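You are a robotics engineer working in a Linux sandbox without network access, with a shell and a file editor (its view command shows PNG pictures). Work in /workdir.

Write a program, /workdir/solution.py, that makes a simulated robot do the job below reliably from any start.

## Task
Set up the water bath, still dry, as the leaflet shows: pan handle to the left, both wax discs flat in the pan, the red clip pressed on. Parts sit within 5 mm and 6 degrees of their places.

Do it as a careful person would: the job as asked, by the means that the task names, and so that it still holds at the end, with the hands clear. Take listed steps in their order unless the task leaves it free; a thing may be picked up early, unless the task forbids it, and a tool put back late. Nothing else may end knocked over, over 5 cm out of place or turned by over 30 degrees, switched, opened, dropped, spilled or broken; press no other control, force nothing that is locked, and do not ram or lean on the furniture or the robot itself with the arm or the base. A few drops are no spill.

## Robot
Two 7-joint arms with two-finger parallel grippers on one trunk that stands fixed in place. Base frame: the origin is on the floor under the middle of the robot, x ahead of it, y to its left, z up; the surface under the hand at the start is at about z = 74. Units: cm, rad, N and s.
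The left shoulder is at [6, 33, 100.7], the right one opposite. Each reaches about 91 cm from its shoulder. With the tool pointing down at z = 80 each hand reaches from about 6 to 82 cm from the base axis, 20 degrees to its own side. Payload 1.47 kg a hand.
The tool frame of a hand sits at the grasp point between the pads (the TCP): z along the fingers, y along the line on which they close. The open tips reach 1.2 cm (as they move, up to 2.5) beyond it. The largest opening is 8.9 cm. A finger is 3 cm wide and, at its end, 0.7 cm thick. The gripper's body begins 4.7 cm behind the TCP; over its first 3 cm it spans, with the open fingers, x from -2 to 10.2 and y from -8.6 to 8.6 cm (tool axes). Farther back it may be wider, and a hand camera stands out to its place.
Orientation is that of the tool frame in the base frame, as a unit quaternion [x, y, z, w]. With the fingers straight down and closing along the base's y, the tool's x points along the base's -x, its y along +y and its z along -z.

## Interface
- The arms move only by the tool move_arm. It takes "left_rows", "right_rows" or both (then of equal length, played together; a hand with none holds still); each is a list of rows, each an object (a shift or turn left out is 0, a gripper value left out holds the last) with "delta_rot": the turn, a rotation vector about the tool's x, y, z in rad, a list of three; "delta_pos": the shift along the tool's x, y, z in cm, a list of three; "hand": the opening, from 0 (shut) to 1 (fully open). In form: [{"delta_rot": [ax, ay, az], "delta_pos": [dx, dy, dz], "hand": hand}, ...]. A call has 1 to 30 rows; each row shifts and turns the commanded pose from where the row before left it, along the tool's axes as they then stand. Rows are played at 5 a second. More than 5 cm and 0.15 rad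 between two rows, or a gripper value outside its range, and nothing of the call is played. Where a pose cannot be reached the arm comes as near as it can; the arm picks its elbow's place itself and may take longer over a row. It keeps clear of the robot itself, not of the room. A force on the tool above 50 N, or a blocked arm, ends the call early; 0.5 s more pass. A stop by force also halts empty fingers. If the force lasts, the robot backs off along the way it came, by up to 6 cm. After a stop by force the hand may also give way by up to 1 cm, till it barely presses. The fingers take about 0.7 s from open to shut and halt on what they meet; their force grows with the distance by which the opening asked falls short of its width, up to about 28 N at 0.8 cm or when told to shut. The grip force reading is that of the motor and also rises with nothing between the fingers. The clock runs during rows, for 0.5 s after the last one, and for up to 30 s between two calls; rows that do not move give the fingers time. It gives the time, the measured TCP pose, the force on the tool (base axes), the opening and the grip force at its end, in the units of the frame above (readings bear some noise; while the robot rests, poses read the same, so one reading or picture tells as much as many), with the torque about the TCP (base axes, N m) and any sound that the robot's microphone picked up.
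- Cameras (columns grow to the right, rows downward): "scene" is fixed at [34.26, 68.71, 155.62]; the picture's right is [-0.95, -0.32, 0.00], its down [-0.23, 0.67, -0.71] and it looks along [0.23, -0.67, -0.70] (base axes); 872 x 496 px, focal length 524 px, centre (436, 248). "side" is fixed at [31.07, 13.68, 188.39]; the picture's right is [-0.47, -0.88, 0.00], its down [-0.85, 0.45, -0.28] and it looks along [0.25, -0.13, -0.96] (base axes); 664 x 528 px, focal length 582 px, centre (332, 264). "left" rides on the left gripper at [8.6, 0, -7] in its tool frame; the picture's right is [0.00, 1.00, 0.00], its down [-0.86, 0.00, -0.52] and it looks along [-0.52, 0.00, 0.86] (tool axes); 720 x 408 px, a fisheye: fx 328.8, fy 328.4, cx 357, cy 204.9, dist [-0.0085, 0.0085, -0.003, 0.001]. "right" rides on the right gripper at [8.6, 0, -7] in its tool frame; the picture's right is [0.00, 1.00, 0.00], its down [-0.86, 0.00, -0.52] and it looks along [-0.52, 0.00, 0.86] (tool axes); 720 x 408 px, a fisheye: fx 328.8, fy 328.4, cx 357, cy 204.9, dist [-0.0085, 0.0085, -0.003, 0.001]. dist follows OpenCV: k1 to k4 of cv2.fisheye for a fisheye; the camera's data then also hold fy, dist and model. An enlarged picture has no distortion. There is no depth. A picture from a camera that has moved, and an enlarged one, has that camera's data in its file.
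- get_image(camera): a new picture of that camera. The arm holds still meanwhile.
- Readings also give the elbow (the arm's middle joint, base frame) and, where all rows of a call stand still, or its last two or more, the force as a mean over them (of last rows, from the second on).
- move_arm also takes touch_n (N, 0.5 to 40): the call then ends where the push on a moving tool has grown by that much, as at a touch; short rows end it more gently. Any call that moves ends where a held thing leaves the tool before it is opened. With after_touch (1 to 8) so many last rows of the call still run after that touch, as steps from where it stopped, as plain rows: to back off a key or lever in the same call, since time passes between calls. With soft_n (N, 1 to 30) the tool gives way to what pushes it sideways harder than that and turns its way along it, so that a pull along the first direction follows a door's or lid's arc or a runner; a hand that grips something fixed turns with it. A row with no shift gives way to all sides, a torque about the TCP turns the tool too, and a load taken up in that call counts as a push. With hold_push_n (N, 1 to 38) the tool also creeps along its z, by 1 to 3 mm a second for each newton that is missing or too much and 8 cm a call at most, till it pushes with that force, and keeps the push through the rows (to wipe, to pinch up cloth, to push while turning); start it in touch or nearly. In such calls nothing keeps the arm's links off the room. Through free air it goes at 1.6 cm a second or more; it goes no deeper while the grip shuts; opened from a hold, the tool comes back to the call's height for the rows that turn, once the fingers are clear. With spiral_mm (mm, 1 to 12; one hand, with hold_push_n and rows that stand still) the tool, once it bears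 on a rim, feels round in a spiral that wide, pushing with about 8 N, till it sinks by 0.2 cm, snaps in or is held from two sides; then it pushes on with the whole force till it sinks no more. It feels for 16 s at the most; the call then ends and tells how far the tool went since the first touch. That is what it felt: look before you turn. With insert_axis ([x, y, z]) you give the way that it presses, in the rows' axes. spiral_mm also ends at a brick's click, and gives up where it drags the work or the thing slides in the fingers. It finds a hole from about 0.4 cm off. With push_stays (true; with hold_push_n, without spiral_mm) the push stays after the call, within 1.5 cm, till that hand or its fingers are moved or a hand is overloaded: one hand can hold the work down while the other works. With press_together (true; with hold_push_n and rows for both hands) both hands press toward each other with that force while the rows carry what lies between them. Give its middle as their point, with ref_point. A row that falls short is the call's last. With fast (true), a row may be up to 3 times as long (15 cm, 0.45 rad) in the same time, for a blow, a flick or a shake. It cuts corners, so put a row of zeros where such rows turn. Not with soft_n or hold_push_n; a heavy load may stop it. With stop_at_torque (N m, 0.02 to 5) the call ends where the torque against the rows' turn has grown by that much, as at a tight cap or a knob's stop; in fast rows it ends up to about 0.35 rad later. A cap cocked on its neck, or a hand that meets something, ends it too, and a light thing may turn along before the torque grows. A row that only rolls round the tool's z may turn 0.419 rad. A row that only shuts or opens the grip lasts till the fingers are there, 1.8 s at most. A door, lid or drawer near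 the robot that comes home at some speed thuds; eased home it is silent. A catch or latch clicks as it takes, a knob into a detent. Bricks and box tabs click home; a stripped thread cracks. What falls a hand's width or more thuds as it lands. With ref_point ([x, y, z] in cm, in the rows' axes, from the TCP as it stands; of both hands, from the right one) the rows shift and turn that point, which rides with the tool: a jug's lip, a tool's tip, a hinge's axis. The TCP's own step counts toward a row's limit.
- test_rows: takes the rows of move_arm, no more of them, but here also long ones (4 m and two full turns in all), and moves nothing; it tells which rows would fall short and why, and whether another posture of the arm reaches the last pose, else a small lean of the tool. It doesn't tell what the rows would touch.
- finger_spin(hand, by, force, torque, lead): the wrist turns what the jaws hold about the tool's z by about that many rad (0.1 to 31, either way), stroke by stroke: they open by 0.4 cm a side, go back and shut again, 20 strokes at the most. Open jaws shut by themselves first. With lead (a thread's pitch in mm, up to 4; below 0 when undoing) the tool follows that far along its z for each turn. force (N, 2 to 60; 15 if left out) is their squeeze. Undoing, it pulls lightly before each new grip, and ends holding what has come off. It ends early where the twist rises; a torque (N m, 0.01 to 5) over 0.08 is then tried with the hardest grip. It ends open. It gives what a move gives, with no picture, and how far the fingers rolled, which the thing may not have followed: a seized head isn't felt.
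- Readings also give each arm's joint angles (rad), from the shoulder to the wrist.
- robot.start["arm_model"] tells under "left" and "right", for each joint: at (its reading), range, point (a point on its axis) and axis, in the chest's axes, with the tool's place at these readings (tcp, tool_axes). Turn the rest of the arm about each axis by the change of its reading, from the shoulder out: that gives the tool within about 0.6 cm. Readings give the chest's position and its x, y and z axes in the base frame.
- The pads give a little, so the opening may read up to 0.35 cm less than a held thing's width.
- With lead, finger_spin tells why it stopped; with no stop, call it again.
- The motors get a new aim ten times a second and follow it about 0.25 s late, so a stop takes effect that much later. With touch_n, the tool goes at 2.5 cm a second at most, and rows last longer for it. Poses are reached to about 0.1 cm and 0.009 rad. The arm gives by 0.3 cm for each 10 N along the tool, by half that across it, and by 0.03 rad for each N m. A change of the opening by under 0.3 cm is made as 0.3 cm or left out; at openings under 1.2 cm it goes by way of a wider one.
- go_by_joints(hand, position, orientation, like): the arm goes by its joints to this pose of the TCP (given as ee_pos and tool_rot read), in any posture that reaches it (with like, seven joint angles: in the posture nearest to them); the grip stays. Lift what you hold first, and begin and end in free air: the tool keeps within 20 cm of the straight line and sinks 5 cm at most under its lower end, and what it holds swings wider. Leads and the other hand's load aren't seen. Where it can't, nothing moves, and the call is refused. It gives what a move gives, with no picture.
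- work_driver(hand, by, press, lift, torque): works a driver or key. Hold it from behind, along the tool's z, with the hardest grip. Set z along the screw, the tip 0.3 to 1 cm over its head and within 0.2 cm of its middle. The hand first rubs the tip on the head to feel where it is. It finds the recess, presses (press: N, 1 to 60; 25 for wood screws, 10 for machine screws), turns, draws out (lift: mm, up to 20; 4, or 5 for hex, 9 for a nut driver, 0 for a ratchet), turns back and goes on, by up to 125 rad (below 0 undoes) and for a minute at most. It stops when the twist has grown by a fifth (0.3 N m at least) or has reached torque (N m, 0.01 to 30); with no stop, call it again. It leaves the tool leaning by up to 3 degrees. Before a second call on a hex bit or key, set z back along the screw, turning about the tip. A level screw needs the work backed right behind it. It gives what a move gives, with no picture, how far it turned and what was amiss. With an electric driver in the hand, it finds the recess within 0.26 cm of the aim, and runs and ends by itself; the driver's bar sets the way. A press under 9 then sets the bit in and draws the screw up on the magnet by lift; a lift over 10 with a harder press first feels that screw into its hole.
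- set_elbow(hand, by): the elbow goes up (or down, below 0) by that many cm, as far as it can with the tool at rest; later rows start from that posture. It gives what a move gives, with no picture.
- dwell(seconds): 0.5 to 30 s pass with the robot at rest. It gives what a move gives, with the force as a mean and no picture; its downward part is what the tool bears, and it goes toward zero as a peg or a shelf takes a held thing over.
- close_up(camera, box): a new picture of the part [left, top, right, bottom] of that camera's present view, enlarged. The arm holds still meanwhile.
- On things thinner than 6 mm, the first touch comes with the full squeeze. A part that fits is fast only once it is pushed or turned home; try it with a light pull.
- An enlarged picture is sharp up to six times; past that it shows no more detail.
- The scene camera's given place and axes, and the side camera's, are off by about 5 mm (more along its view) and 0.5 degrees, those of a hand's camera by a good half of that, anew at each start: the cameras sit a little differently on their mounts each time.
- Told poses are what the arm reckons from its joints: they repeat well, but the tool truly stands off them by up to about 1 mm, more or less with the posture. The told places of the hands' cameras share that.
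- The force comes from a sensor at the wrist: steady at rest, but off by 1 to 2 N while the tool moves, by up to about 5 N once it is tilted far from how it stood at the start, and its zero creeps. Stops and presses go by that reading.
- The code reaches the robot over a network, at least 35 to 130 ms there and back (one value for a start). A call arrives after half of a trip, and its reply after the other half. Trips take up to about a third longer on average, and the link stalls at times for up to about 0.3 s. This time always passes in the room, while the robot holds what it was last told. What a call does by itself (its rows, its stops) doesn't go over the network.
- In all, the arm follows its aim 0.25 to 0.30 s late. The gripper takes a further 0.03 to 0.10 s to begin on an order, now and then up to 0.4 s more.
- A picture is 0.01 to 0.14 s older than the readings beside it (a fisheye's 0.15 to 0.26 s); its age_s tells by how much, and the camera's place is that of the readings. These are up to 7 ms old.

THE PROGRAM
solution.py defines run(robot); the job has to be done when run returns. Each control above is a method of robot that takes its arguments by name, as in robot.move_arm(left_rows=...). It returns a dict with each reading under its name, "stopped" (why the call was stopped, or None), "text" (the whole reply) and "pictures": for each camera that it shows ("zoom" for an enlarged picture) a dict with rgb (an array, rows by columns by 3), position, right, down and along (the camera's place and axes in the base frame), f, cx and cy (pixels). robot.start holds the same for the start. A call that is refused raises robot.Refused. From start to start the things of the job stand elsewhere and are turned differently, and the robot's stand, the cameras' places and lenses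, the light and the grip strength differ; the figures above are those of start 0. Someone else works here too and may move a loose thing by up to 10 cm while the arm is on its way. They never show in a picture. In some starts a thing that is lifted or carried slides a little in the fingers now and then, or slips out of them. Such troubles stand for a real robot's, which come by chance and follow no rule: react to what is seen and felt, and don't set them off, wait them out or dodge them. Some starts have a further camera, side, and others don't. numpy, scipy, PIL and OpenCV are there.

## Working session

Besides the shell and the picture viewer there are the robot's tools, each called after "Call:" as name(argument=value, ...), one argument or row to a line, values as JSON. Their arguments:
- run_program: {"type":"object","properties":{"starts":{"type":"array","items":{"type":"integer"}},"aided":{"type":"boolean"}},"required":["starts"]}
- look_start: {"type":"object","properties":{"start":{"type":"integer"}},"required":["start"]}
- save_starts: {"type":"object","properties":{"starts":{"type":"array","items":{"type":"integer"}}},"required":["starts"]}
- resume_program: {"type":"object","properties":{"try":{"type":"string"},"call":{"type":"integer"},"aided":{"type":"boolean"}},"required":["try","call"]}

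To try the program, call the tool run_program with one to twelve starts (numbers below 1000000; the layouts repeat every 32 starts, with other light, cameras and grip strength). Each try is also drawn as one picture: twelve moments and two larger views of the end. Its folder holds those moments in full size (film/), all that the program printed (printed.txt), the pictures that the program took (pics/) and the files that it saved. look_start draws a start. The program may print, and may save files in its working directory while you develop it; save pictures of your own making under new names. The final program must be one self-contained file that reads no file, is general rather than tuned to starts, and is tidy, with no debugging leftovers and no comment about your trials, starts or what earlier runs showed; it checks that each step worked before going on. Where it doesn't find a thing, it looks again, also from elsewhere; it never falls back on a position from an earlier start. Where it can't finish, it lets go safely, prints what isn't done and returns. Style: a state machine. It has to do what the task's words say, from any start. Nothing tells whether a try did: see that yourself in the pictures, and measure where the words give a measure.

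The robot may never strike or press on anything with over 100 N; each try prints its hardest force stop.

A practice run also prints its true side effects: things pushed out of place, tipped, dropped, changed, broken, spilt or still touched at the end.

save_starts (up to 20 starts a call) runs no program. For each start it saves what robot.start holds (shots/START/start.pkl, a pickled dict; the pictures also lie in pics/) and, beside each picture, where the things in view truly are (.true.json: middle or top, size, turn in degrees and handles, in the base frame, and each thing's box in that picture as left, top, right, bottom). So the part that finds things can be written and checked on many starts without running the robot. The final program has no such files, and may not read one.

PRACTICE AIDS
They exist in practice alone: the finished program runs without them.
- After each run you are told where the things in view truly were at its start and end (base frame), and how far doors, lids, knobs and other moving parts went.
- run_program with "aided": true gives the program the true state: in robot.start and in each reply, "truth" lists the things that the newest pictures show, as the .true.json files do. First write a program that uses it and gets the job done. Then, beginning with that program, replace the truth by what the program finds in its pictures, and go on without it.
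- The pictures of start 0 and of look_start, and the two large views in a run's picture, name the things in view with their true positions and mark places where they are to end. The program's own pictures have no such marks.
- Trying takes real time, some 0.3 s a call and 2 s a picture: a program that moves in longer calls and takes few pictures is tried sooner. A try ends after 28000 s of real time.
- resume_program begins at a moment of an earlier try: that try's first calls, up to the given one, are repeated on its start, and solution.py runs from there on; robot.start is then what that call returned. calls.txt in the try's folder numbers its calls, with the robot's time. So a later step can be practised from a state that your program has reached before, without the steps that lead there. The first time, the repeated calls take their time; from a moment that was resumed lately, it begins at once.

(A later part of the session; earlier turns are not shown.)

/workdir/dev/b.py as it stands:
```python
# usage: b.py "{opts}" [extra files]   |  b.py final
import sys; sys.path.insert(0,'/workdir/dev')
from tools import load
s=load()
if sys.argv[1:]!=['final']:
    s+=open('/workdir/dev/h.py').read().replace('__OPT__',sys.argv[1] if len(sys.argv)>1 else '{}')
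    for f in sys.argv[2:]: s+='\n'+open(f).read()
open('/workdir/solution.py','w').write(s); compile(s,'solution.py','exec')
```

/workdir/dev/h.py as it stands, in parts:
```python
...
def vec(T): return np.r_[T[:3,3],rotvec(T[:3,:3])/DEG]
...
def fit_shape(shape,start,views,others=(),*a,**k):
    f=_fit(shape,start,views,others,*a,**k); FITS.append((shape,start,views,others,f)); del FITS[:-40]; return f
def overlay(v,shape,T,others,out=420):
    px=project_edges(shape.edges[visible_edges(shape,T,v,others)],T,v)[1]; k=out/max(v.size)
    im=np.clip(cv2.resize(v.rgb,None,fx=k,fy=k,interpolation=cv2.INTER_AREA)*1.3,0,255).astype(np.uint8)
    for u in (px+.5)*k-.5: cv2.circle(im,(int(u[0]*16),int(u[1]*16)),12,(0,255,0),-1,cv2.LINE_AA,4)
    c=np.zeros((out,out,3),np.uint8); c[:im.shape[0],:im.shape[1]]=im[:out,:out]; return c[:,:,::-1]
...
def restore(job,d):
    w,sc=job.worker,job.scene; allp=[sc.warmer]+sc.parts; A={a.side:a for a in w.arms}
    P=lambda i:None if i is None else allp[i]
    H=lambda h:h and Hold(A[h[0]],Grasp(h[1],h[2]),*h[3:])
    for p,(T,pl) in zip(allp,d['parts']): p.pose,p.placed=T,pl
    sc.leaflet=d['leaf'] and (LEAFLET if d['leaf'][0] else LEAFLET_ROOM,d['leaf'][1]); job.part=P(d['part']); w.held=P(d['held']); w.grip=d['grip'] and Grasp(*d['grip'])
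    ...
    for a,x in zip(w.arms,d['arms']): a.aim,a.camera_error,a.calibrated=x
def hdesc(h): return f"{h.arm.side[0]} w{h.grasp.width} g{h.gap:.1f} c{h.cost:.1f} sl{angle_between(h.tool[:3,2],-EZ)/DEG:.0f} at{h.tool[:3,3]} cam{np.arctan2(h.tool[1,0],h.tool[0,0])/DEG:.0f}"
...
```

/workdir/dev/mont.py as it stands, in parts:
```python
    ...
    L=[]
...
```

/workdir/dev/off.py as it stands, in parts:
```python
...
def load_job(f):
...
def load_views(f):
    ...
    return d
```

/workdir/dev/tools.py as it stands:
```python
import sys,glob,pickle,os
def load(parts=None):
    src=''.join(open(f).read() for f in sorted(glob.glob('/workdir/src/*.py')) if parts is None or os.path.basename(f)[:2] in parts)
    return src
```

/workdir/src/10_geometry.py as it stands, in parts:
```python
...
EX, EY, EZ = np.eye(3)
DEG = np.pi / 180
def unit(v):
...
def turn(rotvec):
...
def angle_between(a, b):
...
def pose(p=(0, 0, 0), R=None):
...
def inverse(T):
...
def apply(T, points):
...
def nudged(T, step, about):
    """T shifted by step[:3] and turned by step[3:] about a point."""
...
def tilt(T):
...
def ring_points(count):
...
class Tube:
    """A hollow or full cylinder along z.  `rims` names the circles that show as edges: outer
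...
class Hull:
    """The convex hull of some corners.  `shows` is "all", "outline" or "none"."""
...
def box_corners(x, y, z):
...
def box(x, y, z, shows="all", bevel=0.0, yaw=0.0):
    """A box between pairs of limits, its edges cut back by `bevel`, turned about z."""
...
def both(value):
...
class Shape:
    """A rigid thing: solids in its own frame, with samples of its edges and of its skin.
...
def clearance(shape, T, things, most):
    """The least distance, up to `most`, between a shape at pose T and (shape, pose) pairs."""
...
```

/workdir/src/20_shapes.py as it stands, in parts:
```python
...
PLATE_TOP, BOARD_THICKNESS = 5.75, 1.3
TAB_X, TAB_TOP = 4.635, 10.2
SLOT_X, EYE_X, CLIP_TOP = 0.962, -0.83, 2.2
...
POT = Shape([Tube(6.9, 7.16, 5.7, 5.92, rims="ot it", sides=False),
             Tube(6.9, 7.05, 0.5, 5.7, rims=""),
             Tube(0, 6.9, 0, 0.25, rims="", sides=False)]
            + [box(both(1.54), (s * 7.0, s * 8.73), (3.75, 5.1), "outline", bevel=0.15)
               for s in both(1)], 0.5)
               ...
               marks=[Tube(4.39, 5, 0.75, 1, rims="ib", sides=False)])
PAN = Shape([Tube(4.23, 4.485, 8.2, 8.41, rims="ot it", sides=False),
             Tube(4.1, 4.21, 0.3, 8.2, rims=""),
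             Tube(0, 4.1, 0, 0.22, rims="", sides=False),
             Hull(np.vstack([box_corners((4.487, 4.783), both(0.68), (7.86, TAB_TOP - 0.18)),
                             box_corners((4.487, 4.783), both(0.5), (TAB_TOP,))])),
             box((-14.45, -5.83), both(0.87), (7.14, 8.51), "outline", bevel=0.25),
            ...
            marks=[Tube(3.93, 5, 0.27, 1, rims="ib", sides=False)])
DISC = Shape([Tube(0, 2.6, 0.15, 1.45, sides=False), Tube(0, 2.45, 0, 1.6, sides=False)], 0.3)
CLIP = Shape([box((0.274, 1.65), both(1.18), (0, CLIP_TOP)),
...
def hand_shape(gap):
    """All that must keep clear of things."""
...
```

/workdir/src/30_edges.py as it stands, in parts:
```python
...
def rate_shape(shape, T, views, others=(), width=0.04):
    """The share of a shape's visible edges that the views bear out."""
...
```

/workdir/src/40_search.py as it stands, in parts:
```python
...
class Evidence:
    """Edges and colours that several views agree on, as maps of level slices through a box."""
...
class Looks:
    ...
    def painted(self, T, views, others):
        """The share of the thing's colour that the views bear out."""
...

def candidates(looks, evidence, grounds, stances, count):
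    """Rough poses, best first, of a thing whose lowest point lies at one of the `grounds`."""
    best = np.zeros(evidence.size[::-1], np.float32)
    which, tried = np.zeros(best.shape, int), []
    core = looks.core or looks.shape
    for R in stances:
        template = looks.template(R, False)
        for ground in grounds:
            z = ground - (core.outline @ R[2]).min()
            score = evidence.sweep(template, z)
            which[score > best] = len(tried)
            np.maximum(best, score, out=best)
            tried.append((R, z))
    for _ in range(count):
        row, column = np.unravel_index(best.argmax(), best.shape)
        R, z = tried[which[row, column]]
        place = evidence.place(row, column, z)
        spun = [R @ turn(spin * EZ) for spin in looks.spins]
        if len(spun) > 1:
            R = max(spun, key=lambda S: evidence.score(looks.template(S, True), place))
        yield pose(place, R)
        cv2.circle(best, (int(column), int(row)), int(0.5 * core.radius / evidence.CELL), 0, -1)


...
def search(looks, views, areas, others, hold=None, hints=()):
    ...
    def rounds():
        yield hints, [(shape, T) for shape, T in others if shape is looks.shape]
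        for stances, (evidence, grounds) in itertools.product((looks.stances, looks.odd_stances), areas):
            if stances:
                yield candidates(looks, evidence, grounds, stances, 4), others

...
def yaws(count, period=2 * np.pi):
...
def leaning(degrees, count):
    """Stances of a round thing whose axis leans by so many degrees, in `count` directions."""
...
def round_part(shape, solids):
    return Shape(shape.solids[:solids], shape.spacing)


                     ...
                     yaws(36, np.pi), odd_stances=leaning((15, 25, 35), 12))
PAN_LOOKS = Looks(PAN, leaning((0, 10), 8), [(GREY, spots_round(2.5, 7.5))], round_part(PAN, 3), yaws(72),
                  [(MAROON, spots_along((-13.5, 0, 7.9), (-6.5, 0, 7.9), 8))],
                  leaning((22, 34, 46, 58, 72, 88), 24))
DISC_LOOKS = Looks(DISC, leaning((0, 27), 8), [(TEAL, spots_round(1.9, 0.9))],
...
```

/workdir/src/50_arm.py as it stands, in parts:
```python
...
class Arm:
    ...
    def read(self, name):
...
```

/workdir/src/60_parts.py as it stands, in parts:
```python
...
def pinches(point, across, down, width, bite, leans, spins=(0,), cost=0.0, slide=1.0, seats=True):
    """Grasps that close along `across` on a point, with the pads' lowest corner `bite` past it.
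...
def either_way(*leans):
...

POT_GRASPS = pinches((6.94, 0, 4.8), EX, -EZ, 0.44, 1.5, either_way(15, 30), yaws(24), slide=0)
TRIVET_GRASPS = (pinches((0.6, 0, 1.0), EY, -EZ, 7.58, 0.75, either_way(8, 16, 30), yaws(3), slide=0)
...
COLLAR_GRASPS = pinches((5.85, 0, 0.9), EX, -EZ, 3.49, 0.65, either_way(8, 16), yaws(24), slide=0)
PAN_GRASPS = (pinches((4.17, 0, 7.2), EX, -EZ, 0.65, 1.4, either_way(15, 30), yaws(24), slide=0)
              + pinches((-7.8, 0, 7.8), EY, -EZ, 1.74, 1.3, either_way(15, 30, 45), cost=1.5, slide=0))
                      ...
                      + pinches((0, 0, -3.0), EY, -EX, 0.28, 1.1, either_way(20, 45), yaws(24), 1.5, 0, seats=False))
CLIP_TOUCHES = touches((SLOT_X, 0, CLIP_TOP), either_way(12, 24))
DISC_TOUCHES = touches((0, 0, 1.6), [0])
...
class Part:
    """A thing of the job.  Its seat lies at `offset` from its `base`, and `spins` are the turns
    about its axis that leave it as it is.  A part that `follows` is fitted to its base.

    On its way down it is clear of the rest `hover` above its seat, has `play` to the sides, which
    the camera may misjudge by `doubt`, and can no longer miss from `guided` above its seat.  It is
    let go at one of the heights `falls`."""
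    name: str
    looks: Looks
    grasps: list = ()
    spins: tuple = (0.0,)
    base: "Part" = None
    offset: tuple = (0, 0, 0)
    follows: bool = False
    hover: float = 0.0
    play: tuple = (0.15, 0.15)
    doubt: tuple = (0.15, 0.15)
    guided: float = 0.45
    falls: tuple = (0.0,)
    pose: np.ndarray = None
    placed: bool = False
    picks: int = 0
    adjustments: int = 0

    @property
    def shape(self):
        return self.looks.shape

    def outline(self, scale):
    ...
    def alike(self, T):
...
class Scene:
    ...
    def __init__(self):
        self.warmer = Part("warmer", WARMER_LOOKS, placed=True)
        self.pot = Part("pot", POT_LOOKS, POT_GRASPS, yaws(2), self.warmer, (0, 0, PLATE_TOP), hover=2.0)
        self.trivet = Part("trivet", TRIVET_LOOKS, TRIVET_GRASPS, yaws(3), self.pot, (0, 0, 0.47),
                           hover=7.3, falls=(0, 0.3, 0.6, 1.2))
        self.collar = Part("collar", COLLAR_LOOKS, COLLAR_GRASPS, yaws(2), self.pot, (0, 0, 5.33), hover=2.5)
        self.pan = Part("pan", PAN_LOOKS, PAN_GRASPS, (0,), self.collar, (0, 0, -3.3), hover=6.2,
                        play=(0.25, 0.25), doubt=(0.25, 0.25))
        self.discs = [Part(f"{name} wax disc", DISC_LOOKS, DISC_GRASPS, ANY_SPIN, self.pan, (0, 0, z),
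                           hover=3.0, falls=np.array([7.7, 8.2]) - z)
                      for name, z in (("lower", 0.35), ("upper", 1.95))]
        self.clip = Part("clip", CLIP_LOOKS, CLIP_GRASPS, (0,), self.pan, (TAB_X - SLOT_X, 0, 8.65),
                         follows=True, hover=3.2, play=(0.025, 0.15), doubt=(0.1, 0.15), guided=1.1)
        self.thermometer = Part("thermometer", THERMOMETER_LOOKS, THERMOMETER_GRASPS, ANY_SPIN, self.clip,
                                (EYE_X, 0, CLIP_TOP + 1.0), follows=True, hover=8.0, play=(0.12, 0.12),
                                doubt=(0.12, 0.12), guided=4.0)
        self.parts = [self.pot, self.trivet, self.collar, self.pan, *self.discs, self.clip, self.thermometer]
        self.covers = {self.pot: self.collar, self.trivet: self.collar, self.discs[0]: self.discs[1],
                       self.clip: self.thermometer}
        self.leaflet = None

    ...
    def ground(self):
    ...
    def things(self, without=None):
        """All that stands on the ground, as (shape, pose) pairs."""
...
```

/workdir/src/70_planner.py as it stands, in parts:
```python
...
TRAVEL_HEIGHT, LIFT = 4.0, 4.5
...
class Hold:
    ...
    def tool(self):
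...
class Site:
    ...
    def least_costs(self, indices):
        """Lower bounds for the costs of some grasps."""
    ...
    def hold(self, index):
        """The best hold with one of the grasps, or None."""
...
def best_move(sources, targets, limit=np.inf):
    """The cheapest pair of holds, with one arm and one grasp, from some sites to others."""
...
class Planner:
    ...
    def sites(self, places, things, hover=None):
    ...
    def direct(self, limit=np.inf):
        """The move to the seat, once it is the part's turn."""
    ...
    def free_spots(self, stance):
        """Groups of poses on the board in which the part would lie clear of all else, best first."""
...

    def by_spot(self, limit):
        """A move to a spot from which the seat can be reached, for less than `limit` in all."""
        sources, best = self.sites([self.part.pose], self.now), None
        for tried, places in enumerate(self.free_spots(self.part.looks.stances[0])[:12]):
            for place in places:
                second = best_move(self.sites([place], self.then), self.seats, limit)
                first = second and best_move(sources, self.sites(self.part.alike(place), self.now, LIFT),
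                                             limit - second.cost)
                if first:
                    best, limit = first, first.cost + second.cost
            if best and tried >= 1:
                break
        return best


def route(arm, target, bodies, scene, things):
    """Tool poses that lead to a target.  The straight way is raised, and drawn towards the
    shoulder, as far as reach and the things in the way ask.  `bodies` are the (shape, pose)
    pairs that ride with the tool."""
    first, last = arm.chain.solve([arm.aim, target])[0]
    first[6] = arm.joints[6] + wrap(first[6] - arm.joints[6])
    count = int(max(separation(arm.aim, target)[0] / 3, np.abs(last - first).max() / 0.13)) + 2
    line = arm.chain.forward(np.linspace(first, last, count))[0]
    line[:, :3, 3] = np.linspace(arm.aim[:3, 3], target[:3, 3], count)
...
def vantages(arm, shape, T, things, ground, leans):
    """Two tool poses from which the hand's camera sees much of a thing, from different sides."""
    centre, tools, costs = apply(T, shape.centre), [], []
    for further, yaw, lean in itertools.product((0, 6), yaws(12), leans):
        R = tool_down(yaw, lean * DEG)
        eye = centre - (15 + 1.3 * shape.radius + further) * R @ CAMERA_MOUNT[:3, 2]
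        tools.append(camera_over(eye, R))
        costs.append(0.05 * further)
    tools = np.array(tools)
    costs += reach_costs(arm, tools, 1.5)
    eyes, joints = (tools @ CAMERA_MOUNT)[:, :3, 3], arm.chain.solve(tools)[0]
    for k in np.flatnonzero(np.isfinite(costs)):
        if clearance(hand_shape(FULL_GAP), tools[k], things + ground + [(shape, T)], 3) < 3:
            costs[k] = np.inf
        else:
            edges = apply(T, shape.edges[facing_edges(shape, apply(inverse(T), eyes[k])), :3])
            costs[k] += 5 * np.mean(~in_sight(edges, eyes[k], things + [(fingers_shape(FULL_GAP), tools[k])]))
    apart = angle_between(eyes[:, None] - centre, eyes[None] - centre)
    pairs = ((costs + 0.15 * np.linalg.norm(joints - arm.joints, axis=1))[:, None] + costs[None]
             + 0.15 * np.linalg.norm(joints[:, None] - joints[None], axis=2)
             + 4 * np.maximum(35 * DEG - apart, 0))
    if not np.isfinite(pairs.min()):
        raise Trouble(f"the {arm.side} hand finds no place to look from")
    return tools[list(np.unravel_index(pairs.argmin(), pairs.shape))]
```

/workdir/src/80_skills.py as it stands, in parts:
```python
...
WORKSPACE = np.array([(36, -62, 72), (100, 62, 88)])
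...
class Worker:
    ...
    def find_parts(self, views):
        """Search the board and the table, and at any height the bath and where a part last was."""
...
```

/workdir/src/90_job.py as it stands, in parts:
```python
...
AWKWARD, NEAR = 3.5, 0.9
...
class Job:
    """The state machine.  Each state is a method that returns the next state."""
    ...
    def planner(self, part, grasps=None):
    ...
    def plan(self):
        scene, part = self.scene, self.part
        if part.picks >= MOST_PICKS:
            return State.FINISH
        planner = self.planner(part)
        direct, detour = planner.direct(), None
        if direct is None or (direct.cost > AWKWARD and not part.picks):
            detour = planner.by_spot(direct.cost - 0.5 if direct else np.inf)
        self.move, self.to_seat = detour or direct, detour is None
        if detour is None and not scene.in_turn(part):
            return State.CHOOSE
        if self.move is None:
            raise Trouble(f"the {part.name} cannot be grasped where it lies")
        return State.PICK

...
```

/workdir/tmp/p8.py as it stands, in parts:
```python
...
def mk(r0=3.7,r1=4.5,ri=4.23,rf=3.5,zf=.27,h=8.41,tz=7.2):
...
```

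View /workdir/tmp/a.jpg

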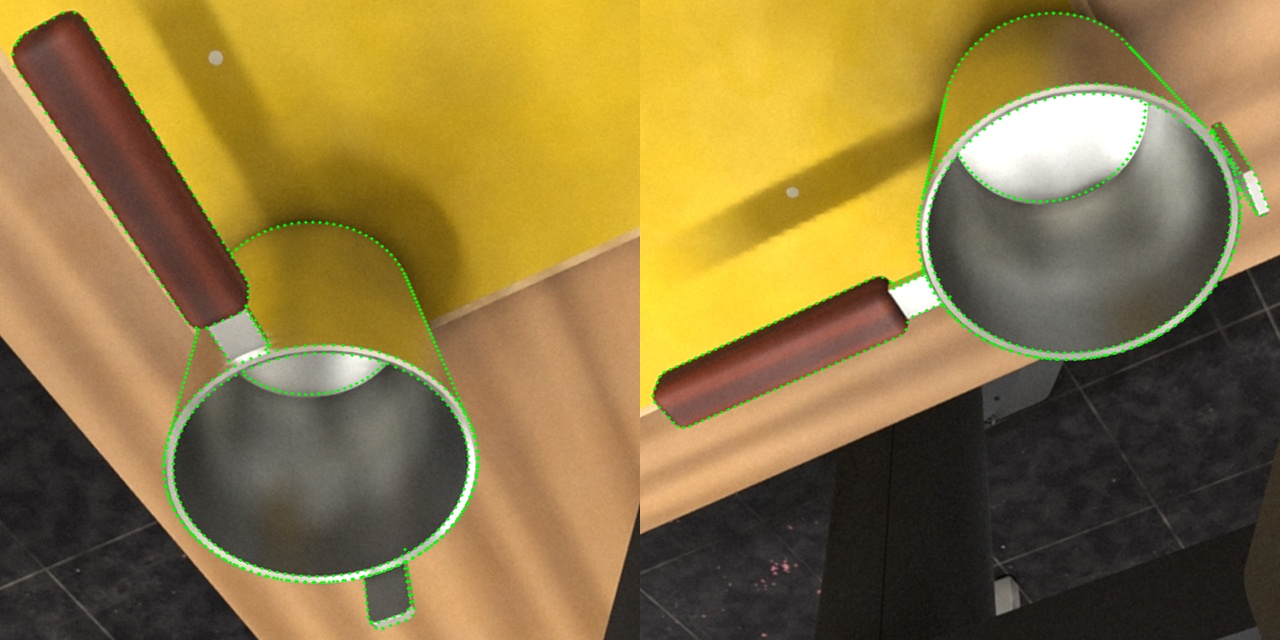

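```bash
cd /workdir; cat > tmp/p9.py <<'E'
import sys,time,glob; sys.path.insert(0,'dev'); sys.path.insert(0,'tmp')
from p8 import *
import re
for name in('pan','pot'):
  for f in sorted(glob.glob('runs/03[06]*/dev.txt')):
    L=open(f).read().split('\n')
    for i,l in enumerate(L):
        if f'PICK {name}' in l:
            m=[x for x in L[i:i+5] if 'measure_grip' in x]
            if m: print(name,L[i-1].split('->')[0][-75:],'|',m[0].split(' d ')[1][:40], m[0].split('tilt')[1][:5])
D_=[load_views(f) for f in ['runs/036_start7/v179_insp_pan.pkl','runs/036_start8/'+sorted(os.path.basename(x) for x in glob.glob('runs/036_start8/v*insp_pan.pkl'))[1],sorted(glob.glob('runs/036_start2/v*insp_pan.pkl'))[0],sorted(glob.glob('runs/036_start4/v*insp_pan.pkl'))[0]]]
P=dict(r0=3.7,r1=4.5,ri=4.23,rf=3.5,zf=.27,tz=7.2)
def ev(P):
    sh=mk(**P); return np.mean([fit_shape(sh,d['pose'],d['V'],(),(.1,.05,.03)).score for d in D_])
for k,steps in(('r0',(-.1,-.05,0,.05,.1)),('r1',(-.04,-.02,0,.02)),('ri',(-.02,0,.02,.04)),('rf',(-.1,-.05,0,.05,.1)),('tz',(-.3,0,.3))):
    sc=[ev(dict(P,**{k:P[k]+s})) for s in steps]; P[k]+=steps[int(np.argmax(sc))]; print(k,np.round(sc,3),P[k])
E
python3 tmp/p9.py
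```

```text
pan   plan True 0.1 r w0.65 g2.2 c0.0 sl0 at[ 51.51 -48.32  83.6 ] cam-38  | [ 0.23 -0.   -0.19  4.12  0.18 -2.31] at  4.2 
pan   plan True 0.5 l w0.65 g2.2 c0.5 sl0 at[ 49.59 -19.13  83.63] cam-135  | [-0.09  0.   -0.03  3.08 -0.64  3.51] at  3.1 
pan   plan True 0.1 r w0.65 g2.2 c0.0 sl0 at[ 57.61 -26.    83.65] cam62  | [ 0.19  0.   -0.19  4.5   0.45 -1.67] at  4.6 
pan   plan True 0.6 r w0.65 g2.2 c0.0 sl0 at[ 54.83 -21.32  83.62] cam136  | [ 0.   -0.04 -0.25 -3.48  0.79 -1.19] at  3.8 
pan   plan True 1.9 r w0.65 g2.2 c0.5 sl15 at[ 63.23 -19.69  83.82] cam127  | [ 0.19 -0.11 -0.11  2.52  0.16 -1.08] at  2.2 
pan   plan True 0.2 r w0.65 g2.2 c0.1 sl0 at[ 49.59 -29.88  83.75] cam135  | [ 0.02 -0.03 -0.34 -3.64  0.75 -0.64] at  4.0 
pan   plan True 0.3 r w0.65 g2.2 c0.2 sl0 at[ 47.15 -39.83  83.54] cam-47  | [ 0.01 -0.02  0.01  4.47 -0.15  0.18] at  4.3 
pan   plan True 0.1 r w0.65 g2.2 c0.0 sl0 at[ 55.33 -34.78  83.58] cam-37  | [ 0.   -0.01 -0.06  4.43 -0.28  0.6 ] at  4.6 
pot   plan True 0.0 l w0.44 g2.0 c0.0 sl0 at[61.12 29.53 80.96] cam77  | [-0.12 -0.06 -0.35 -0.24 -0.15 -1.07] at  0.2 
pot   plan True 0.0 l w0.44 g2.0 c0.0 sl0 at[61.02 25.32 80.96] cam85  | [ 0.26 -0.07 -0.1  -0.27 -0.16  1.23] at  0.7 
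pot   plan True 0.0 l w0.44 g2.0 c0.0 sl0 at[67.35 45.72 80.94] cam58  | [-0.02 -0.06  0.07 -0.36 -0.2  -0.43] at  0.4 
pot   plan True 0.0 l w0.44 g2.0 c0.0 sl0 at[70.06 33.22 80.86] cam122  | [ 0.08 -0.06 -0.   -0.21  0.22  0.19] at  0.5 
pot   plan True 0.0 l w0.44 g2.0 c0.0 sl0 at[67.35 45.73 80.97] cam58  | [ 0.01 -0.06 -0.11 -0.4  -0.42 -0.25] at  0.7 
pot   plan True 0.0 l w0.44 g2.0 c0.0 sl0 at[66.32 42.87 80.88] cam80  | [-0.   -0.07 -0.03 -0.08 -0.06 -0.33] at  0.3 
pot   plan True 0.0 l w0.44 g2.0 c0.0 sl0 at[66.06 25.5  80.93] cam-30  | [ 0.19  0.07 -0.12  0.19 -0.41 -0.46] at  0.6 
pot   plan True 0.1 l w0.44 g2.0 c0.1 sl1 at[73.13 43.59 80.92] cam-58  | [-0.06  0.07 -0.18  0.24  0.74 -0.07] at  0.5 
pot   plan True 0.0 l w0.44 g2.0 c0.0 sl1 at[67.11 36.74 80.89] cam47  | [ 0.04 -0.05  0.01 -0.34 -0.02  0.15] at  0.3 
pot   plan True 0.0 l w0.44 g2.0 c0.0 sl0 at[70.82 44.5  80.93] cam5  | [ 0.03 -0.09 -0.14 -0.32 -0.29 -1.43] at  0.6 
r0 [0.676 0.701 0.72  0.729 0.716] 3.75
r1 [0.734 0.744 0.729 0.69 ] 4.48
ri [0.739 0.744 0.725 0.693] 4.23
rf [0.733 0.733 0.744 0.763 0.765] 3.6
tz [0.766 0.765 0.764] 6.9
```

```bash
cd /workdir; cat > tmp/p10.py <<'E'
import sys,time,glob; sys.path.insert(0,'dev')
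from off import *
ims=[]
for f in sorted(glob.glob('runs/036_start7/v*insp_pot.pkl'))[:1]:
    d=load_views(f); V=d['V']
    ims.append(np.hstack([overlay(v,[(POT,d['pose'])],out=600,pad=10) for v in V]))
cv2.imwrite('tmp/a.jpg',np.vstack(ims[:1])[:,:,::-1])
E
python3 tmp/p10.py
```

```text
(no output)
```

View /workdir/tmp/a.jpg

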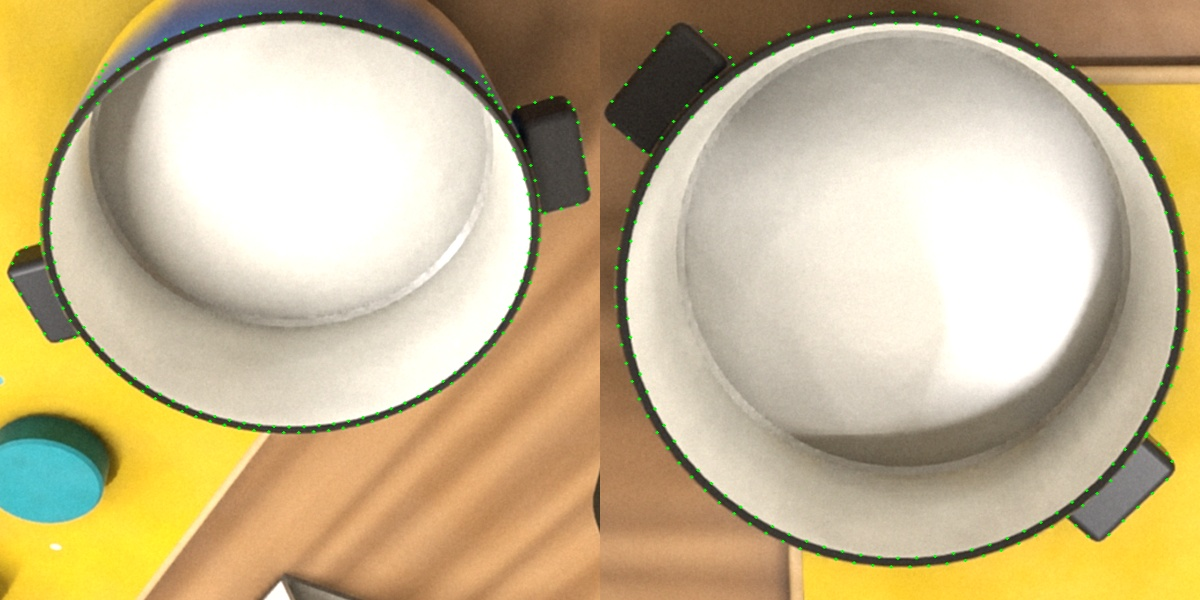

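```bash
cd /workdir; cat > tmp/e4.py <<'E'
import sys,re; sys.path.insert(0,'dev'); from ed import sub
s=open('src/20_shapes.py').read(); a=s.index('PAN = Shape('); b=s.index('DISC = Shape(')
s=s[:a]+'''PAN = Shape([Tube(4.23, 4.48, 8.2, 8.41, rims="ot it", sides=False),
             Tube(0, 3.7, 0, 0.22, rims="", sides=False)]
            + [Tube(3.6 + PAN_FLARE * z, 3.73 + PAN_FLARE * z, z, z + 2, rims="", sides=False)
               for z in (0.3, 2.3, 4.3, 6.2)]
            + [Hull(np.vstack([box_corners((4.487, 4.783), both(0.68), (7.1, TAB_TOP - 0.18)),
                               box_corners((4.487, 4.783), both(0.5), (TAB_TOP,))])),
               box((-14.45, -5.83), both(0.87), (7.14, 8.51), "outline", bevel=0.25),
               box((-6, -4.3), both(0.59), (7.75, 7.98))], 0.25,
            marks=[Hull(np.vstack([3.75 * ring_points(48), 4.48 * ring_points(48) + 8.41 * EZ]), "outline"),
                   Tube(3.57, 5, 0.27, 1, rims="ib", sides=False)])
'''+s[b:]
s=s.replace('TAB_X, TAB_TOP = 4.635, 10.2','PAN_FLARE, TAB_X, TAB_TOP = 0.087, 4.635, 10.2')
open('src/20_shapes.py','w').write(s)
sub('40','return Shape(shape.solids[:solids], shape.spacing)','return Shape(shape.solids[:solids], shape.spacing, shape.marks)')
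sub('40','round_part(PAN, 3), yaws(72)','round_part(PAN, 6), yaws(72)')
sub('40','leaning((22, 34, 46, 58, 72, 88), 24)','leaning((22, 34, 46, 58, 72), 24) + leaning((86,), 48)')
sub('60','''PAN_GRASPS = (pinches((4.17, 0, 7.2), EX, -EZ, 0.65, 1.4, either_way(15, 30), yaws(24), slide=0)''',
'''PAN_GRASPS = (pinches((4.13, 0, 7.2), unit(EX - 0.078 * EZ), unit(-EZ - 0.078 * EX), 0.6, 1.4,
                      either_way(15, 30, 45), yaws(24), slide=0)''')
sub('70','4 * np.maximum(35 * DEG - apart, 0)','6 * np.maximum(40 * DEG - apart, 0)')
E
python3 tmp/e4.py; cat > tmp/p11.py <<'E'
import sys,time,glob; sys.path.insert(0,'dev')
from off import *
for f in sorted(glob.glob('runs/036_start6/survey*'))[:2]:
    d=load_views(f); job=Job(NS(start=d['start'],Refused=Exception)); restore(job,d['scene'])
    t=time.time(); print(job.worker.find_parts(d['V']),time.time()-t); p=job.scene.pan
    if p.pose is not None:
        print(vec(p.pose),tilt(p.pose)/DEG,rate_shape(PAN,p.pose,d['V']).score)
        pl=job.planner(p); m=pl.direct(); print(m and (m.cost,hdesc(m.pick),hdesc(m.put)))
        m=pl.by_spot(np.inf); print(m and (m.cost,hdesc(m.pick),hdesc(m.put)))
E
python3 tmp/p11.py
```

```text
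False 17.63009548187256
True 16.154890537261963
[65.166 -8.953 79.125 86.067 19.878 44.22 ] 85.50909496925249 0.7073413357367454
None
None
```

```bash
cd /workdir; cat > tmp/p12.py <<'E'
import sys,time,glob; sys.path.insert(0,'dev')
from off import *
import lib
f=sorted(glob.glob('runs/036_start6/survey*'))[0]
d=load_views(f); job=Job(NS(start=d['start'],Refused=Exception)); restore(job,d['scene']); V=d['V']; sc=job.scene
sc.pan.pose=None; others=sc.things()
ev=Evidence(V,*WORKSPACE)
for T in candidates(PAN_LOOKS,ev,(75.4,74.1),PAN_LOOKS.odd_stances,6):
    ft=fit_shape(PAN,T,V,others,(.35,.25,.15,.1)); print(vec(T).round(0),round(tilt(T)/DEG),'->',vec(ft.pose).round(0),round(ft.score,2),PAN_LOOKS.painted(ft.pose,V,others))
T=pose([65.166,-8.953,79.125],turn(np.array([86.067,19.878,44.22])*DEG)); ft=fit_shape(PAN,T,V,others,(.35,.25,.15,.1)); print(ft.score,PAN_LOOKS.painted(ft.pose,V,others))
sc.pan.pose=T; p=sc.pan; pl=job.planner(p); idx=np.arange(len(p.grasps))
for site in pl.sites([T],pl.now):
    c=site.least_costs(idx); print(site.arm.side,np.isfinite(c).sum(),[hdesc(site.hold(i)) for i in idx[np.isfinite(c)] if site.hold(i)])
print(apply(T,PAN.outline)[:,2].min(), T[:3,:3].round(2))
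E
python3 tmp/p12.py
```

```text
[65. 13. 75. 17. 16. 64.] 22 -> [65. 13. 75. 14.  8. 67.] 0.25 0.26923078
[ 71.  13.  75.  -6. -22.  59.] 22 -> [ 71.  13.  75.  -4. -20.  59.] 0.24 0.34402186
[ 68.  10.  77.   6.  32. 167.] 22 -> [ 68.   9.  77.  -3.  33. 168.] 0.29 0.08807342
[  69.   16.   75.   10.   32. -172.] 22 -> [  71.   16.   76.   25.   31. -171.] 0.23 0.144333
[65. -9. 79. 86. 21. 38.] 86 -> [65. -9. 79. 86. 20. 44.] 0.72 0.950903
[ 74.  11.  77. -32. -35.  52.] 46 -> [ 73.  11.  75. -25. -31.  54.] 0.29 0.3895926
0.7251735794193078 0.9483042
left 0 []
right 18 []
75.30089794974991 [[ 0.72 -0.24  0.65]
 [ 0.64 -0.11 -0.76]
 [ 0.25  0.96  0.08]]
```

```bash
cd /workdir; cat > tmp/e5.py <<'E'
import sys,re; sys.path.insert(0,'dev'); from ed import sub
sub('40','''def candidates(looks, evidence, grounds, stances, count):''','''def candidates(looks, evidence, grounds, stances):''')
sub('40','''    for _ in range(count):
        row, column''','''    for _ in range(24):
        row, column''')
sub('40','''                yield candidates(looks, evidence, grounds, stances, 4), others''','''                possible = (T for T in candidates(looks, evidence, grounds, stances)
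                            if clearance(looks.shape, T, others, 0) > -1.5)
                yield itertools.islice(possible, 4), others''')
s=open('src/60_parts.py').read(); a=s.index('POT_GRASPS ='); b=s.index('CLIP_TOUCHES =')
s=s[:a]+'''def either_side(point, across, down, width, bite, leans):
    """Grasps that only move a thing about, and their mirror images in y."""
    return [grasp for mirror in ((1, 1, 1), (1, -1, 1))
            for grasp in pinches(np.multiply(point, mirror), across, unit(down) * mirror, width, bite, leans,
                                 cost=1.0, slide=0, seats=False)]


POT_GRASPS = pinches((6.94, 0, 4.8), EX, -EZ, 0.44, 1.5, either_way(15, 30), yaws(24), slide=0)
TRIVET_GRASPS = (pinches((0.6, 0, 1.0), EY, -EZ, 7.58, 0.75, either_way(8, 16, 30), yaws(3), slide=0)
                 + pinches((2.92, 0, 1.0), EX, -EZ, 1.73, 0.75, either_way(10), cost=0.5, slide=0,
                           spins=[(gap + off) * DEG for gap in (60, 180, 300) for off in either_way(10, 20)])
                 + pinches((5.6, 0, 1.0), EY, -EZ, 0.54, 0.75, either_way(15, 30, 45), yaws(3), 1.5, slide=0))
COLLAR_GRASPS = pinches((5.85, 0, 0.9), EX, -EZ, 3.49, 0.65, either_way(8, 16), yaws(24), slide=0)
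PAN_GRASPS = (pinches((4.13, 0, 7.2), unit(EX - 0.078 * EZ), unit(-EZ - 0.078 * EX), 0.6, 1.4,
                      either_way(15, 30, 45), yaws(24), slide=0)
              + pinches((-7.8, 0, 7.8), EY, -EZ, 1.74, 1.3, either_way(15, 30, 45), cost=1.5, slide=0)
              + either_side((-7.8, 0, 7.82), EZ, EY, 1.37, 1.2, either_way(15, 30))
              + either_side((TAB_X, 1.0, 10.1), EX, (0, 1, -0.45), 0.3, 0, either_way(10)))
DISC_GRASPS = (pinches((0, 0, 1.1), EX, -EZ, 5.18, 0.7, either_way(4, 8), yaws(8, np.pi), slide=0)
               + pinches((0, 0, 1.1), EX, -EZ, 5.18, 0.8, either_way(16, 30, 45)[1:], yaws(8, np.pi), seats=False)
               + pinches((0, 0, 0.8), EZ, -EX, 1.6, 0.5, [0], yaws(12), 1.0, seats=False))
CLIP_GRASPS = (pinches((SLOT_X, 0, 1.5), EY, -EZ, 2.36, 0.9, either_way(10, 20, 30, 45, 60))
               + pinches((0, 0, 1.6), EX, -EZ, 3.28, 0.9, either_way(10, 20, 30, 45, 60), cost=1.5)
               + [grasp for point, across, down, width in (
                   ((0.45, 0, 1.2), EY, (1, 0, -1), 2.36), ((0.45, 0, 1.0), EY, (1, 0, 1), 2.36),
                   ((0, 0, 1.2), EX, (0, 1, -1), 3.28), ((1.0, 0, 1.1), EY, EX, 2.36),
                   ((SLOT_X, 0, 1.5), EY, EZ, 2.36), ((SLOT_X, 0.5, 1.1), EZ, EY, 2.2))
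                  for grasp in either_side(point, across, down, width, 0, [0])])
DIAL_GRASPS = pinches((0, 0, 0.61), EY, -EX, 3.78, 1.3, (0, -15, -25, -35, -45, -55), yaws(24), slide=0.6)
THERMOMETER_GRASPS = ([grasp for grasp in DIAL_GRASPS if grasp.tool[2, 0] < 1e-6]
                      + pinches((0, 0, -3.0), EY, -EX, 0.28, 1.1, either_way(20, 45), yaws(24), 1.5, 0, seats=False)
                      + pinches((0, 0, -5.5), EY, -EX, 0.28, 1.1, (45, 60), yaws(24), 2.0, 0, seats=False))
'''+s[b:]
open('src/60_parts.py','w').write(s)
sub('60','''    let go at one of the heights `falls`."""''','''    let go at one of the heights `falls`.  If it has tumbled, it may be righted by way of `halfway`."""''')
sub('60','''    falls: tuple = (0.0,)
''','''    falls: tuple = (0.0,)
    halfway: tuple = ()
''')
sub('60','''doubt=(0.1, 0.15), guided=1.1)''','''doubt=(0.1, 0.15), guided=1.1,
                         halfway=(turn(90 * DEG * EY),))''')
s=open('src/70_planner.py').read(); a=s.index('    def by_spot('); b=s.index('def route(')
s=s[:a]+'''    def by_spot(self, limit, stance=None, targets=None):
        """A move to a spot from which the seat, or other targets, can be reached, for less than
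        `limit` in all."""
        stance = self.part.looks.stances[0] if stance is None else stance
        sources, best = self.sites([self.part.pose], self.now), None
        for tried, places in enumerate(self.free_spots(stance)[:20]):
            for place in places:
                second = best_move(self.sites([place], self.then), targets or self.seats, limit)
                first = second and best_move(sources, self.sites(self.part.alike(place), self.now, LIFT),
                                             limit - second.cost)
                if first:
                    best, limit = first, first.cost + second.cost
            if best and tried >= 1:
                break
        return best

    def by_two_spots(self):
        """A move of a tumbled part to a spot from which it can be set upright."""
        if angle_between(self.part.pose[2, :3], self.part.looks.stances[0][2]) < 20 * DEG:
            return None
        upright = [T for places in self.free_spots(self.part.looks.stances[0])[:4] for T in places]
        targets = self.sites(upright, self.now, LIFT)
        moves = (self.by_spot(np.inf, stance, targets) for stance in (*self.part.halfway, self.part.pose[:3, :3]))
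        return next(filter(None, moves), None)


'''+s[b:]
open('src/70_planner.py','w').write(s)
sub('90','''        if direct is None or (direct.cost > AWKWARD and not part.picks):
            detour = planner.by_spot(direct.cost - 0.5 if direct else np.inf)''','''        if direct is None:
            detour = planner.by_spot(np.inf) or planner.by_two_spots()
        elif direct.cost > AWKWARD and not part.picks:
            detour = planner.by_spot(direct.cost - 0.5)''')
E
python3 tmp/e5.py; cat > tmp/p11.py <<'E'
import sys,time,glob; sys.path.insert(0,'dev')
from off import *
for f in sorted(glob.glob('runs/036_start6/survey*'))[:1]:
    d=load_views(f); job=Job(NS(start=d['start'],Refused=Exception)); restore(job,d['scene'])
    t=time.time(); print(job.worker.find_parts(d['V']),time.time()-t); p=job.scene.pan
def show(p):
    pl=job.planner(p); t=time.time()
    for n,fn in(('direct',pl.direct),('spot',lambda:pl.by_spot(np.inf)),('two',pl.by_two_spots)):
        m=fn()
        if m: print('  ',n,round(m.cost,1),hdesc(m.pick),hdesc(m.put),f'{time.time()-t:.0f}s'); return
    print('   NONE',f'{time.time()-t:.0f}s')
T=p.pose
for a in range(0,360,60):
    p.pose=nudged(T,np.r_[0,0,0,0,0,a*DEG],np.array([63,-18,0.])); print('mouth',np.arctan2(p.pose[1,2],p.pose[0,2])//DEG,end=''); show(p)
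E
python3 tmp/p11.py
```

```text
True 17.75619626045227
mouth -50.0   spot 4.0 r w0.3 g1.9 c0.7 sl17 at[ 75.105 -14.257  82.643] cam134 r w0.3 g1.0 c2.1 sl76 at[ 53.327 -16.525  86.01 ] cam-90 12s
mouth 10.0   spot 4.8 r w0.3 g1.9 c1.0 sl17 at[65.811 -5.645 82.643] cam14 r w0.3 g1.0 c2.6 sl76 at[ 53.327 -16.525  86.01 ] cam90 12s
mouth 70.0   spot 2.1 l w0.3 g1.9 c0.2 sl33 at[53.905 -8.54  82.341] cam-100 l w0.3 g1.0 c0.7 sl56 at[55.278 -9.108 86.851] cam-135 12s
mouth 130.0   spot 2.2 r w0.3 g1.9 c0.2 sl33 at[ 50.26  -21.146  82.341] cam-40 r w0.3 g1.0 c0.9 sl56 at[ 53.328 -16.147  86.851] cam-90 13s
mouth -170.0   spot 3.4 r w0.3 g1.9 c1.0 sl24 at[ 59.85  -30.514  82.304] cam17 r w0.3 g1.0 c1.4 sl66 at[ 53.328 -16.148  86.345] cam-90 11s
mouth -110.0   spot 2.4 r w0.3 g1.9 c0.3 sl33 at[ 72.095 -27.46   82.341] cam80 r w0.3 g1.0 c0.9 sl56 at[ 53.328 -16.147  86.851] cam-90 12s
```

```bash
cd /workdir; python3 dev/b.py "{'resume':'/workdir/runs/036_start6/s199_RECOVER.pkl','set':{'MOST_TROUBLES':4}}"
```

```text
(no output)
```

Call:
resume_program(
  try="036_start6",
  call=199,
)

```text
start 6: the program ran to its end; ended at 1276 s after 469 calls; force stops 0; side effects: none; picture: runs/038_start6/film.png
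truly, at the start (base frame, cm): enamel pot middle [79.1, 47.3, 78.3], turned 92.0 degrees; trivet middle [58.0, 51.2, 76.1], turned 125.0 degrees; steam collar middle [73.3, -19.9, 76.7], turned 69.0 degrees; melting pan middle [55.4, -20.7, 80.4], turned 77.0 degrees; wax disc middle [54.0, 19.2, 76.1], turned 93.0 degrees; wax disc middle [74.5, 25.4, 76.1], turned -129.0 degrees; dial thermometer middle [70.6, 1.0, 77.2], turned -117.0 degrees; thermometer clip middle [62.8, 0.1, 76.4], turned 152.0 degrees
truly, at the end (base frame, cm): enamel pot middle [68.0, 13.1, 84.1], turned 90.0 degrees; trivet middle [66.8, 13.7, 82.3], turned 150.0 degrees; steam collar middle [68.0, 13.2, 87.8], turned 90.0 degrees; melting pan middle [68.1, 18.0, 88.2], turned -91.0 degrees; wax disc middle [68.1, 13.1, 84.3], turned -134.0 degrees; wax disc middle [68.0, 13.3, 85.9], turned 176.0 degrees; dial thermometer middle [70.4, 0.7, 77.2], turned -117.0 degrees; thermometer clip middle [68.0, 9.4, 92.8], turned -92.0 degrees
plan: the thermometer cannot be grasped where it lies
plan: the thermometer cannot be grasped where it lies
plan: the thermometer cannot be grasped where it lies
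plan: the thermometer cannot be grasped where it lies
Not done: the thermometer is not in place
```

```bash
cd /workdir; python3 dev/s.py 038; grep -v -e CHOOSE -e REVIEW runs/038_start6/dev.txt | cut -c1-190 | sed -n '1,22p;/PICK clip/,/PRESS/p' | head -70; grep -i -A2 "therm" runs/036_start6/dev.txt | head -8 | cut -c1-200
```

```text
038_start6 #199REC via(pan) pan:0.07/0.8 lower:0.86/0.0 upper:0.68/0.0 #369NUD upper:0.90/0.0 #383NUD upper:0.18/0.0 clip:0.22/2.7 #502NUD !!Trouble('the thermometer cannot be grasped where it lies') #509REC !!Trouble('the thermometer cannot be grasped where it lies') #561REC !!Trouble('the thermometer cannot be grasped where it lies') #613REC !!Trouble('the thermometer cannot be grasped where it lies')  FINAL pot:0.21/0.3 tri:0.14/0.0 col:0.05/0.2 pan:0.08/1.3 low:0.11/0.0 upp:0.25/0.0 cli:0.10/0.6 the:NO end #668 t1276 w834
#199 t0 w0 cpu1 RECOVER pan
#200 t369 w1 cpu1 SURVEY pan
  leaf True cal [(np.True_, array([-0.24, -0.03, -0.12,  0.16,  0.09, -0.05])), (np.True_, array([ 0.08, -0.06,  0.55,  0.  , -0.01,  0.09]))] []
  #228 inspect collar 0.83 [0.85 0.81] 542 d [-0.    0.01 -0.   -0.    0.    0.04] at [67.87 13.1  86.38] tilt 0.0 hd 89.5
#228 t430 w58 cpu23 CHECK thermometer
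  #235 inspect thermometer 0.77 [0.85 0.7 ] 337 d [-0.03 -0.12 -0.14  0.61  1.23  1.04] at [67.51  2.09 77.16] tilt 90.4 hd -113.6
#235 t449 w69 cpu24 PLAN thermometer
#235 t449 w82 cpu37 CHECK pan
  #243 inspect pan 0.69 [0.72 0.66] 783 d [ 0.02 -0.09  0.05 -0.48 -0.41 -0.13] at [65.15 -9.03 79.21] tilt 85.1 hd 41.8
#243 t477 w96 cpu38 PLAN pan
  plan False 3.9 r w0.3 g1.9 c0.7 sl17 at[ 75.07 -14.35  82.8 ] cam134 -> r w0.3 g1.0 c2.1 sl76 at[ 53.33 -16.53  86.01] cam-90
#243 t477 w106 cpu48 PICK pan
  #248 glance pan 0.67 [0.67] 307 d [ 0.13  0.04 -0.    0.    0.    0.03] at [65.28 -8.99 79.21] tilt 85.1 hd 41.8
  #255 measure_grip pan 0.71 [0.71] 304 d [ 0.27  0.09 -0.22  0.9  -0.93 -0.08] at [ 64.85 -10.77  84.83] tilt 86.4 hd 41.4
#255 t513 w128 cpu49 SET_DOWN pan
   #259 move_arm stop: stopped in row 9 (right hand): touch [] [0.9 1.6 2.2]
#261 t532 w148 cpu49 CHECK pan
  #268 inspect pan 0.74 [0.76 0.73] 1095 d [-0.07 -0.03 -0.    0.03  0.02 -0.08] at [ 57.88 -14.97  75.43] tilt 0.0 hd -180.0
#268 t548 w159 cpu50 PLAN pan
  plan True 0.4 l w0.6 g2.2 c0.1 sl4 at[ 54.9  -11.99  83.65] cam-135 -> l w0.6 g1.3 c0.2 sl4 at[64.9  10.08 91.3 ] cam-45
#268 t548 w160 cpu50 PICK pan
  #273 glance pan 0.68 [0.68] 541 d [-0.13 -0.07 -0.    0.   -0.   -0.28] at [ 57.75 -15.04  75.43] tilt 0.0 hd 179.7
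#411 t816 w404 cpu68 PICK clip
  #416 glance clip 0.87 [0.87] 128 d [ 0.03  0.09 -0.    0.    0.    0.41] at [62.79  0.2  75.3 ] tilt 0.0 hd 152.6
   #419 move_arm stop: stopped in row 7 (right hand): touch [] [-2.1 -3.3 -0.6]
  #423 measure_grip clip 0.88 [0.88] 139 d [-0.05  0.02 -0.31  0.67  0.43  0.02] at [58.84  2.36 83.11] tilt 0.7 hd 152.2
#423 t842 w423 cpu68 CARRY clip
  #427 measure_grip clip 0.92 [0.92] 138 d [-0.01 -0.01  0.01 -0.23 -0.04 -0.17] at [67.74  9.48 94.91] tilt 0.5 hd -91.1
  #429 glance pan 0.76 [0.76] 402 d [ 0.    0.05 -0.    0.   -0.    0.  ] at [67.84 13.13 83.11] tilt 0.0 hd -91.0
#430 t852 w438 cpu69 ALIGN clip
  #437 watch clip 0.76 [0.81 0.69] 362 d [-0.1  -0.03 -0.06  0.08  0.34 -0.36] spread 0.021 [array([ 68.,  32., 106.]), array([ 58.,  26., 110.])]
  #437 watch pan 0.82 [0.83 0.82] 477 d [ 0.02 -0.09 -0.02 -0.    0.   -0.08] spread 0.018 
#438 t866 w453 cpu70 PLACE clip
   #439 move_arm stop: stopped in row 18 (right hand): touch [] [1.6 1.1 1.6]
   #442 move_arm stop: stopped in row 7 (right hand): touch [] [1.  1.1 1.8]
   #445 move_arm stop: stopped in row 19 (right hand): touch [] [1.8 0.7 2.2]
#448 t882 w478 cpu70 CHECK clip
  #455 inspect clip 0.88 [0.87 0.89] 373 d [ 0.02  0.11  0.18 -1.93  1.83 -0.7 ] at [67.85  9.47 91.92] tilt 2.4 hd -92.1
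  err [-0.1   0.06  0.18] [0.22 2.68]
#455 t892 w485 cpu71 PRESS clip
#59 t112 w121 cpu27 CHECK thermometer
  #67 inspect thermometer 0.75 [0.79 0.7 ] 306 d [-0.14 -0.5  -0.06  0.02  0.07  0.54] at [67.53  2.04 77.2 ] tilt 91.1 hd -110.9
#67 t129 w134 cpu27 PLAN thermometer
#67 t129 w136 cpu29 CHOOSE thermometer
#67 t129 w136 cpu29 CHECK pot
  #74 inspect pot 0.73 [0.66 0.81] 396 d [ 0.05 -0.07 -0.15 -1.02 -0.58 -0.06] at [79.07 47.17 75.2 ] tilt 1.2 hd 92.0
```

```bash
cd /workdir; cat > tmp/p13.py <<'E'
import sys,time,glob; sys.path.insert(0,'dev')
from off import *
for f in ['runs/036_start6/s067_PLAN.pkl','runs/038_start6/s235_PLAN.pkl']:
    job=load_job(f); sc=job.scene; p=sc.thermometer
    W=inverse(sc.warmer.pose)
    print(f,'therm',(W@p.pose)[:3,3].round(2),'tip',apply(W@p.pose,[0,0,-7.6]).round(2),'clip',(W@sc.clip.pose)[:3,3].round(1))
    pl=job.planner(p)
    for site in pl.sites([p.pose],pl.now):
        idx=np.arange(len(p.grasps)); c=site.least_costs(idx)
        H=[(site.hold(i),i) for i in idx[np.isfinite(c)]]
        print(site.arm.side,'reach',np.isfinite(c).sum(),'holds',sum(h is not None for h,i in H))
        for h,i in sorted([x for x in H if x[0]],key=lambda x:x[0].cost)[:4]: print('   ',hdesc(h),h.grasp.cost,h.grasp.seats)
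    rows=[]
    for i in idx[np.isfinite(pl.sites([p.pose],pl.now)[1].least_costs(idx))]:
        g=p.grasps[i]; T=p.pose@g.tool
        cl=[clearance(hand_shape(g.width+.8),T,[t],3) for t in pl.now]
        rows.append((min(min(cl),clearance(hand_shape(g.width),T,sc.ground(),1)+.05),g.width,angle_between(T[:3,2],-EZ)/DEG,T[:3,3].round(1),int(np.argmin(cl)),min(cl),clearance(hand_shape(g.width),T,sc.ground(),1)))
    for r in sorted(rows,key=lambda r:-r[0])[:8]: print(*[np.round(x,2) for x in r])
    t=time.time(); m=pl.by_spot(np.inf); print('by_spot',m and m.cost,time.time()-t)
E
python3 tmp/p13.py
```

```text
runs/036_start6/s067_PLAN.pkl therm [10.95 -0.38  1.94] tip [14.35  6.41  2.08] clip [12.7 -5.2  0.1]
left reach 72 holds 1
    l w0.28 g1.1 c1.8 sl22 at[69.584  0.844 78.876] cam-29 1.9 False
right reach 44 holds 2
    r w0.28 g1.1 c1.5 sl22 at[69.584  0.844 78.876] cam151 1.9 False
    r w0.28 g1.1 c1.5 sl22 at[69.584  0.844 78.876] cam-29 1.9 False
0.23 0.28 49.3 [68.5  0.9 78.7] 1 0.23 0.31
0.23 0.28 49.3 [68.5  0.9 78.7] 1 0.23 0.69
0.16 0.28 21.59 [69.6  0.8 78.9] 1 0.16 0.88
0.16 0.28 21.59 [69.6  0.8 78.9] 1 0.16 0.88
0.08 0.28 55.42 [68.4  0.6 78.5] 1 0.08 0.08
0.05 0.28 28.62 [69.4  0.5 78.8] 1 0.05 0.72
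0.05 0.28 28.62 [69.4  0.5 78.8] 1 0.05 0.72
0.01 0.28 4.88 [70.1  0.6 78.6] 1 0.01 0.81
by_spot 3.812296926687819 3.202144145965576
runs/038_start6/s235_PLAN.pkl therm [10.91 -0.35  1.91] tip [14.31  6.45  1.96] clip [12.8 -5.1 -0. ]
left reach 71 holds 0
right reach 45 holds 0
0.01 0.28 7.75 [70.1  0.6 78.5] 1 0.01 0.71
0.01 0.28 7.75 [70.1  0.6 78.5] 1 0.01 0.71
-0.0 0.28 49.67 [68.5  0.9 78.6] 4 -0.0 0.34
-0.03 0.28 49.67 [68.5  0.9 78.6] 4 -0.03 0.61
-0.05 0.28 22.75 [70.   0.3 78.4] 1 -0.05 0.58
-0.05 0.28 22.75 [70.   0.3 78.4] 1 -0.05 0.58
-0.15 0.28 29.66 [70.4 -0.1 78.7] 1 -0.15 0.66
-0.15 0.28 29.66 [70.4 -0.1 78.7] 1 -0.15 0.66
by_spot None 12.407044410705566
```

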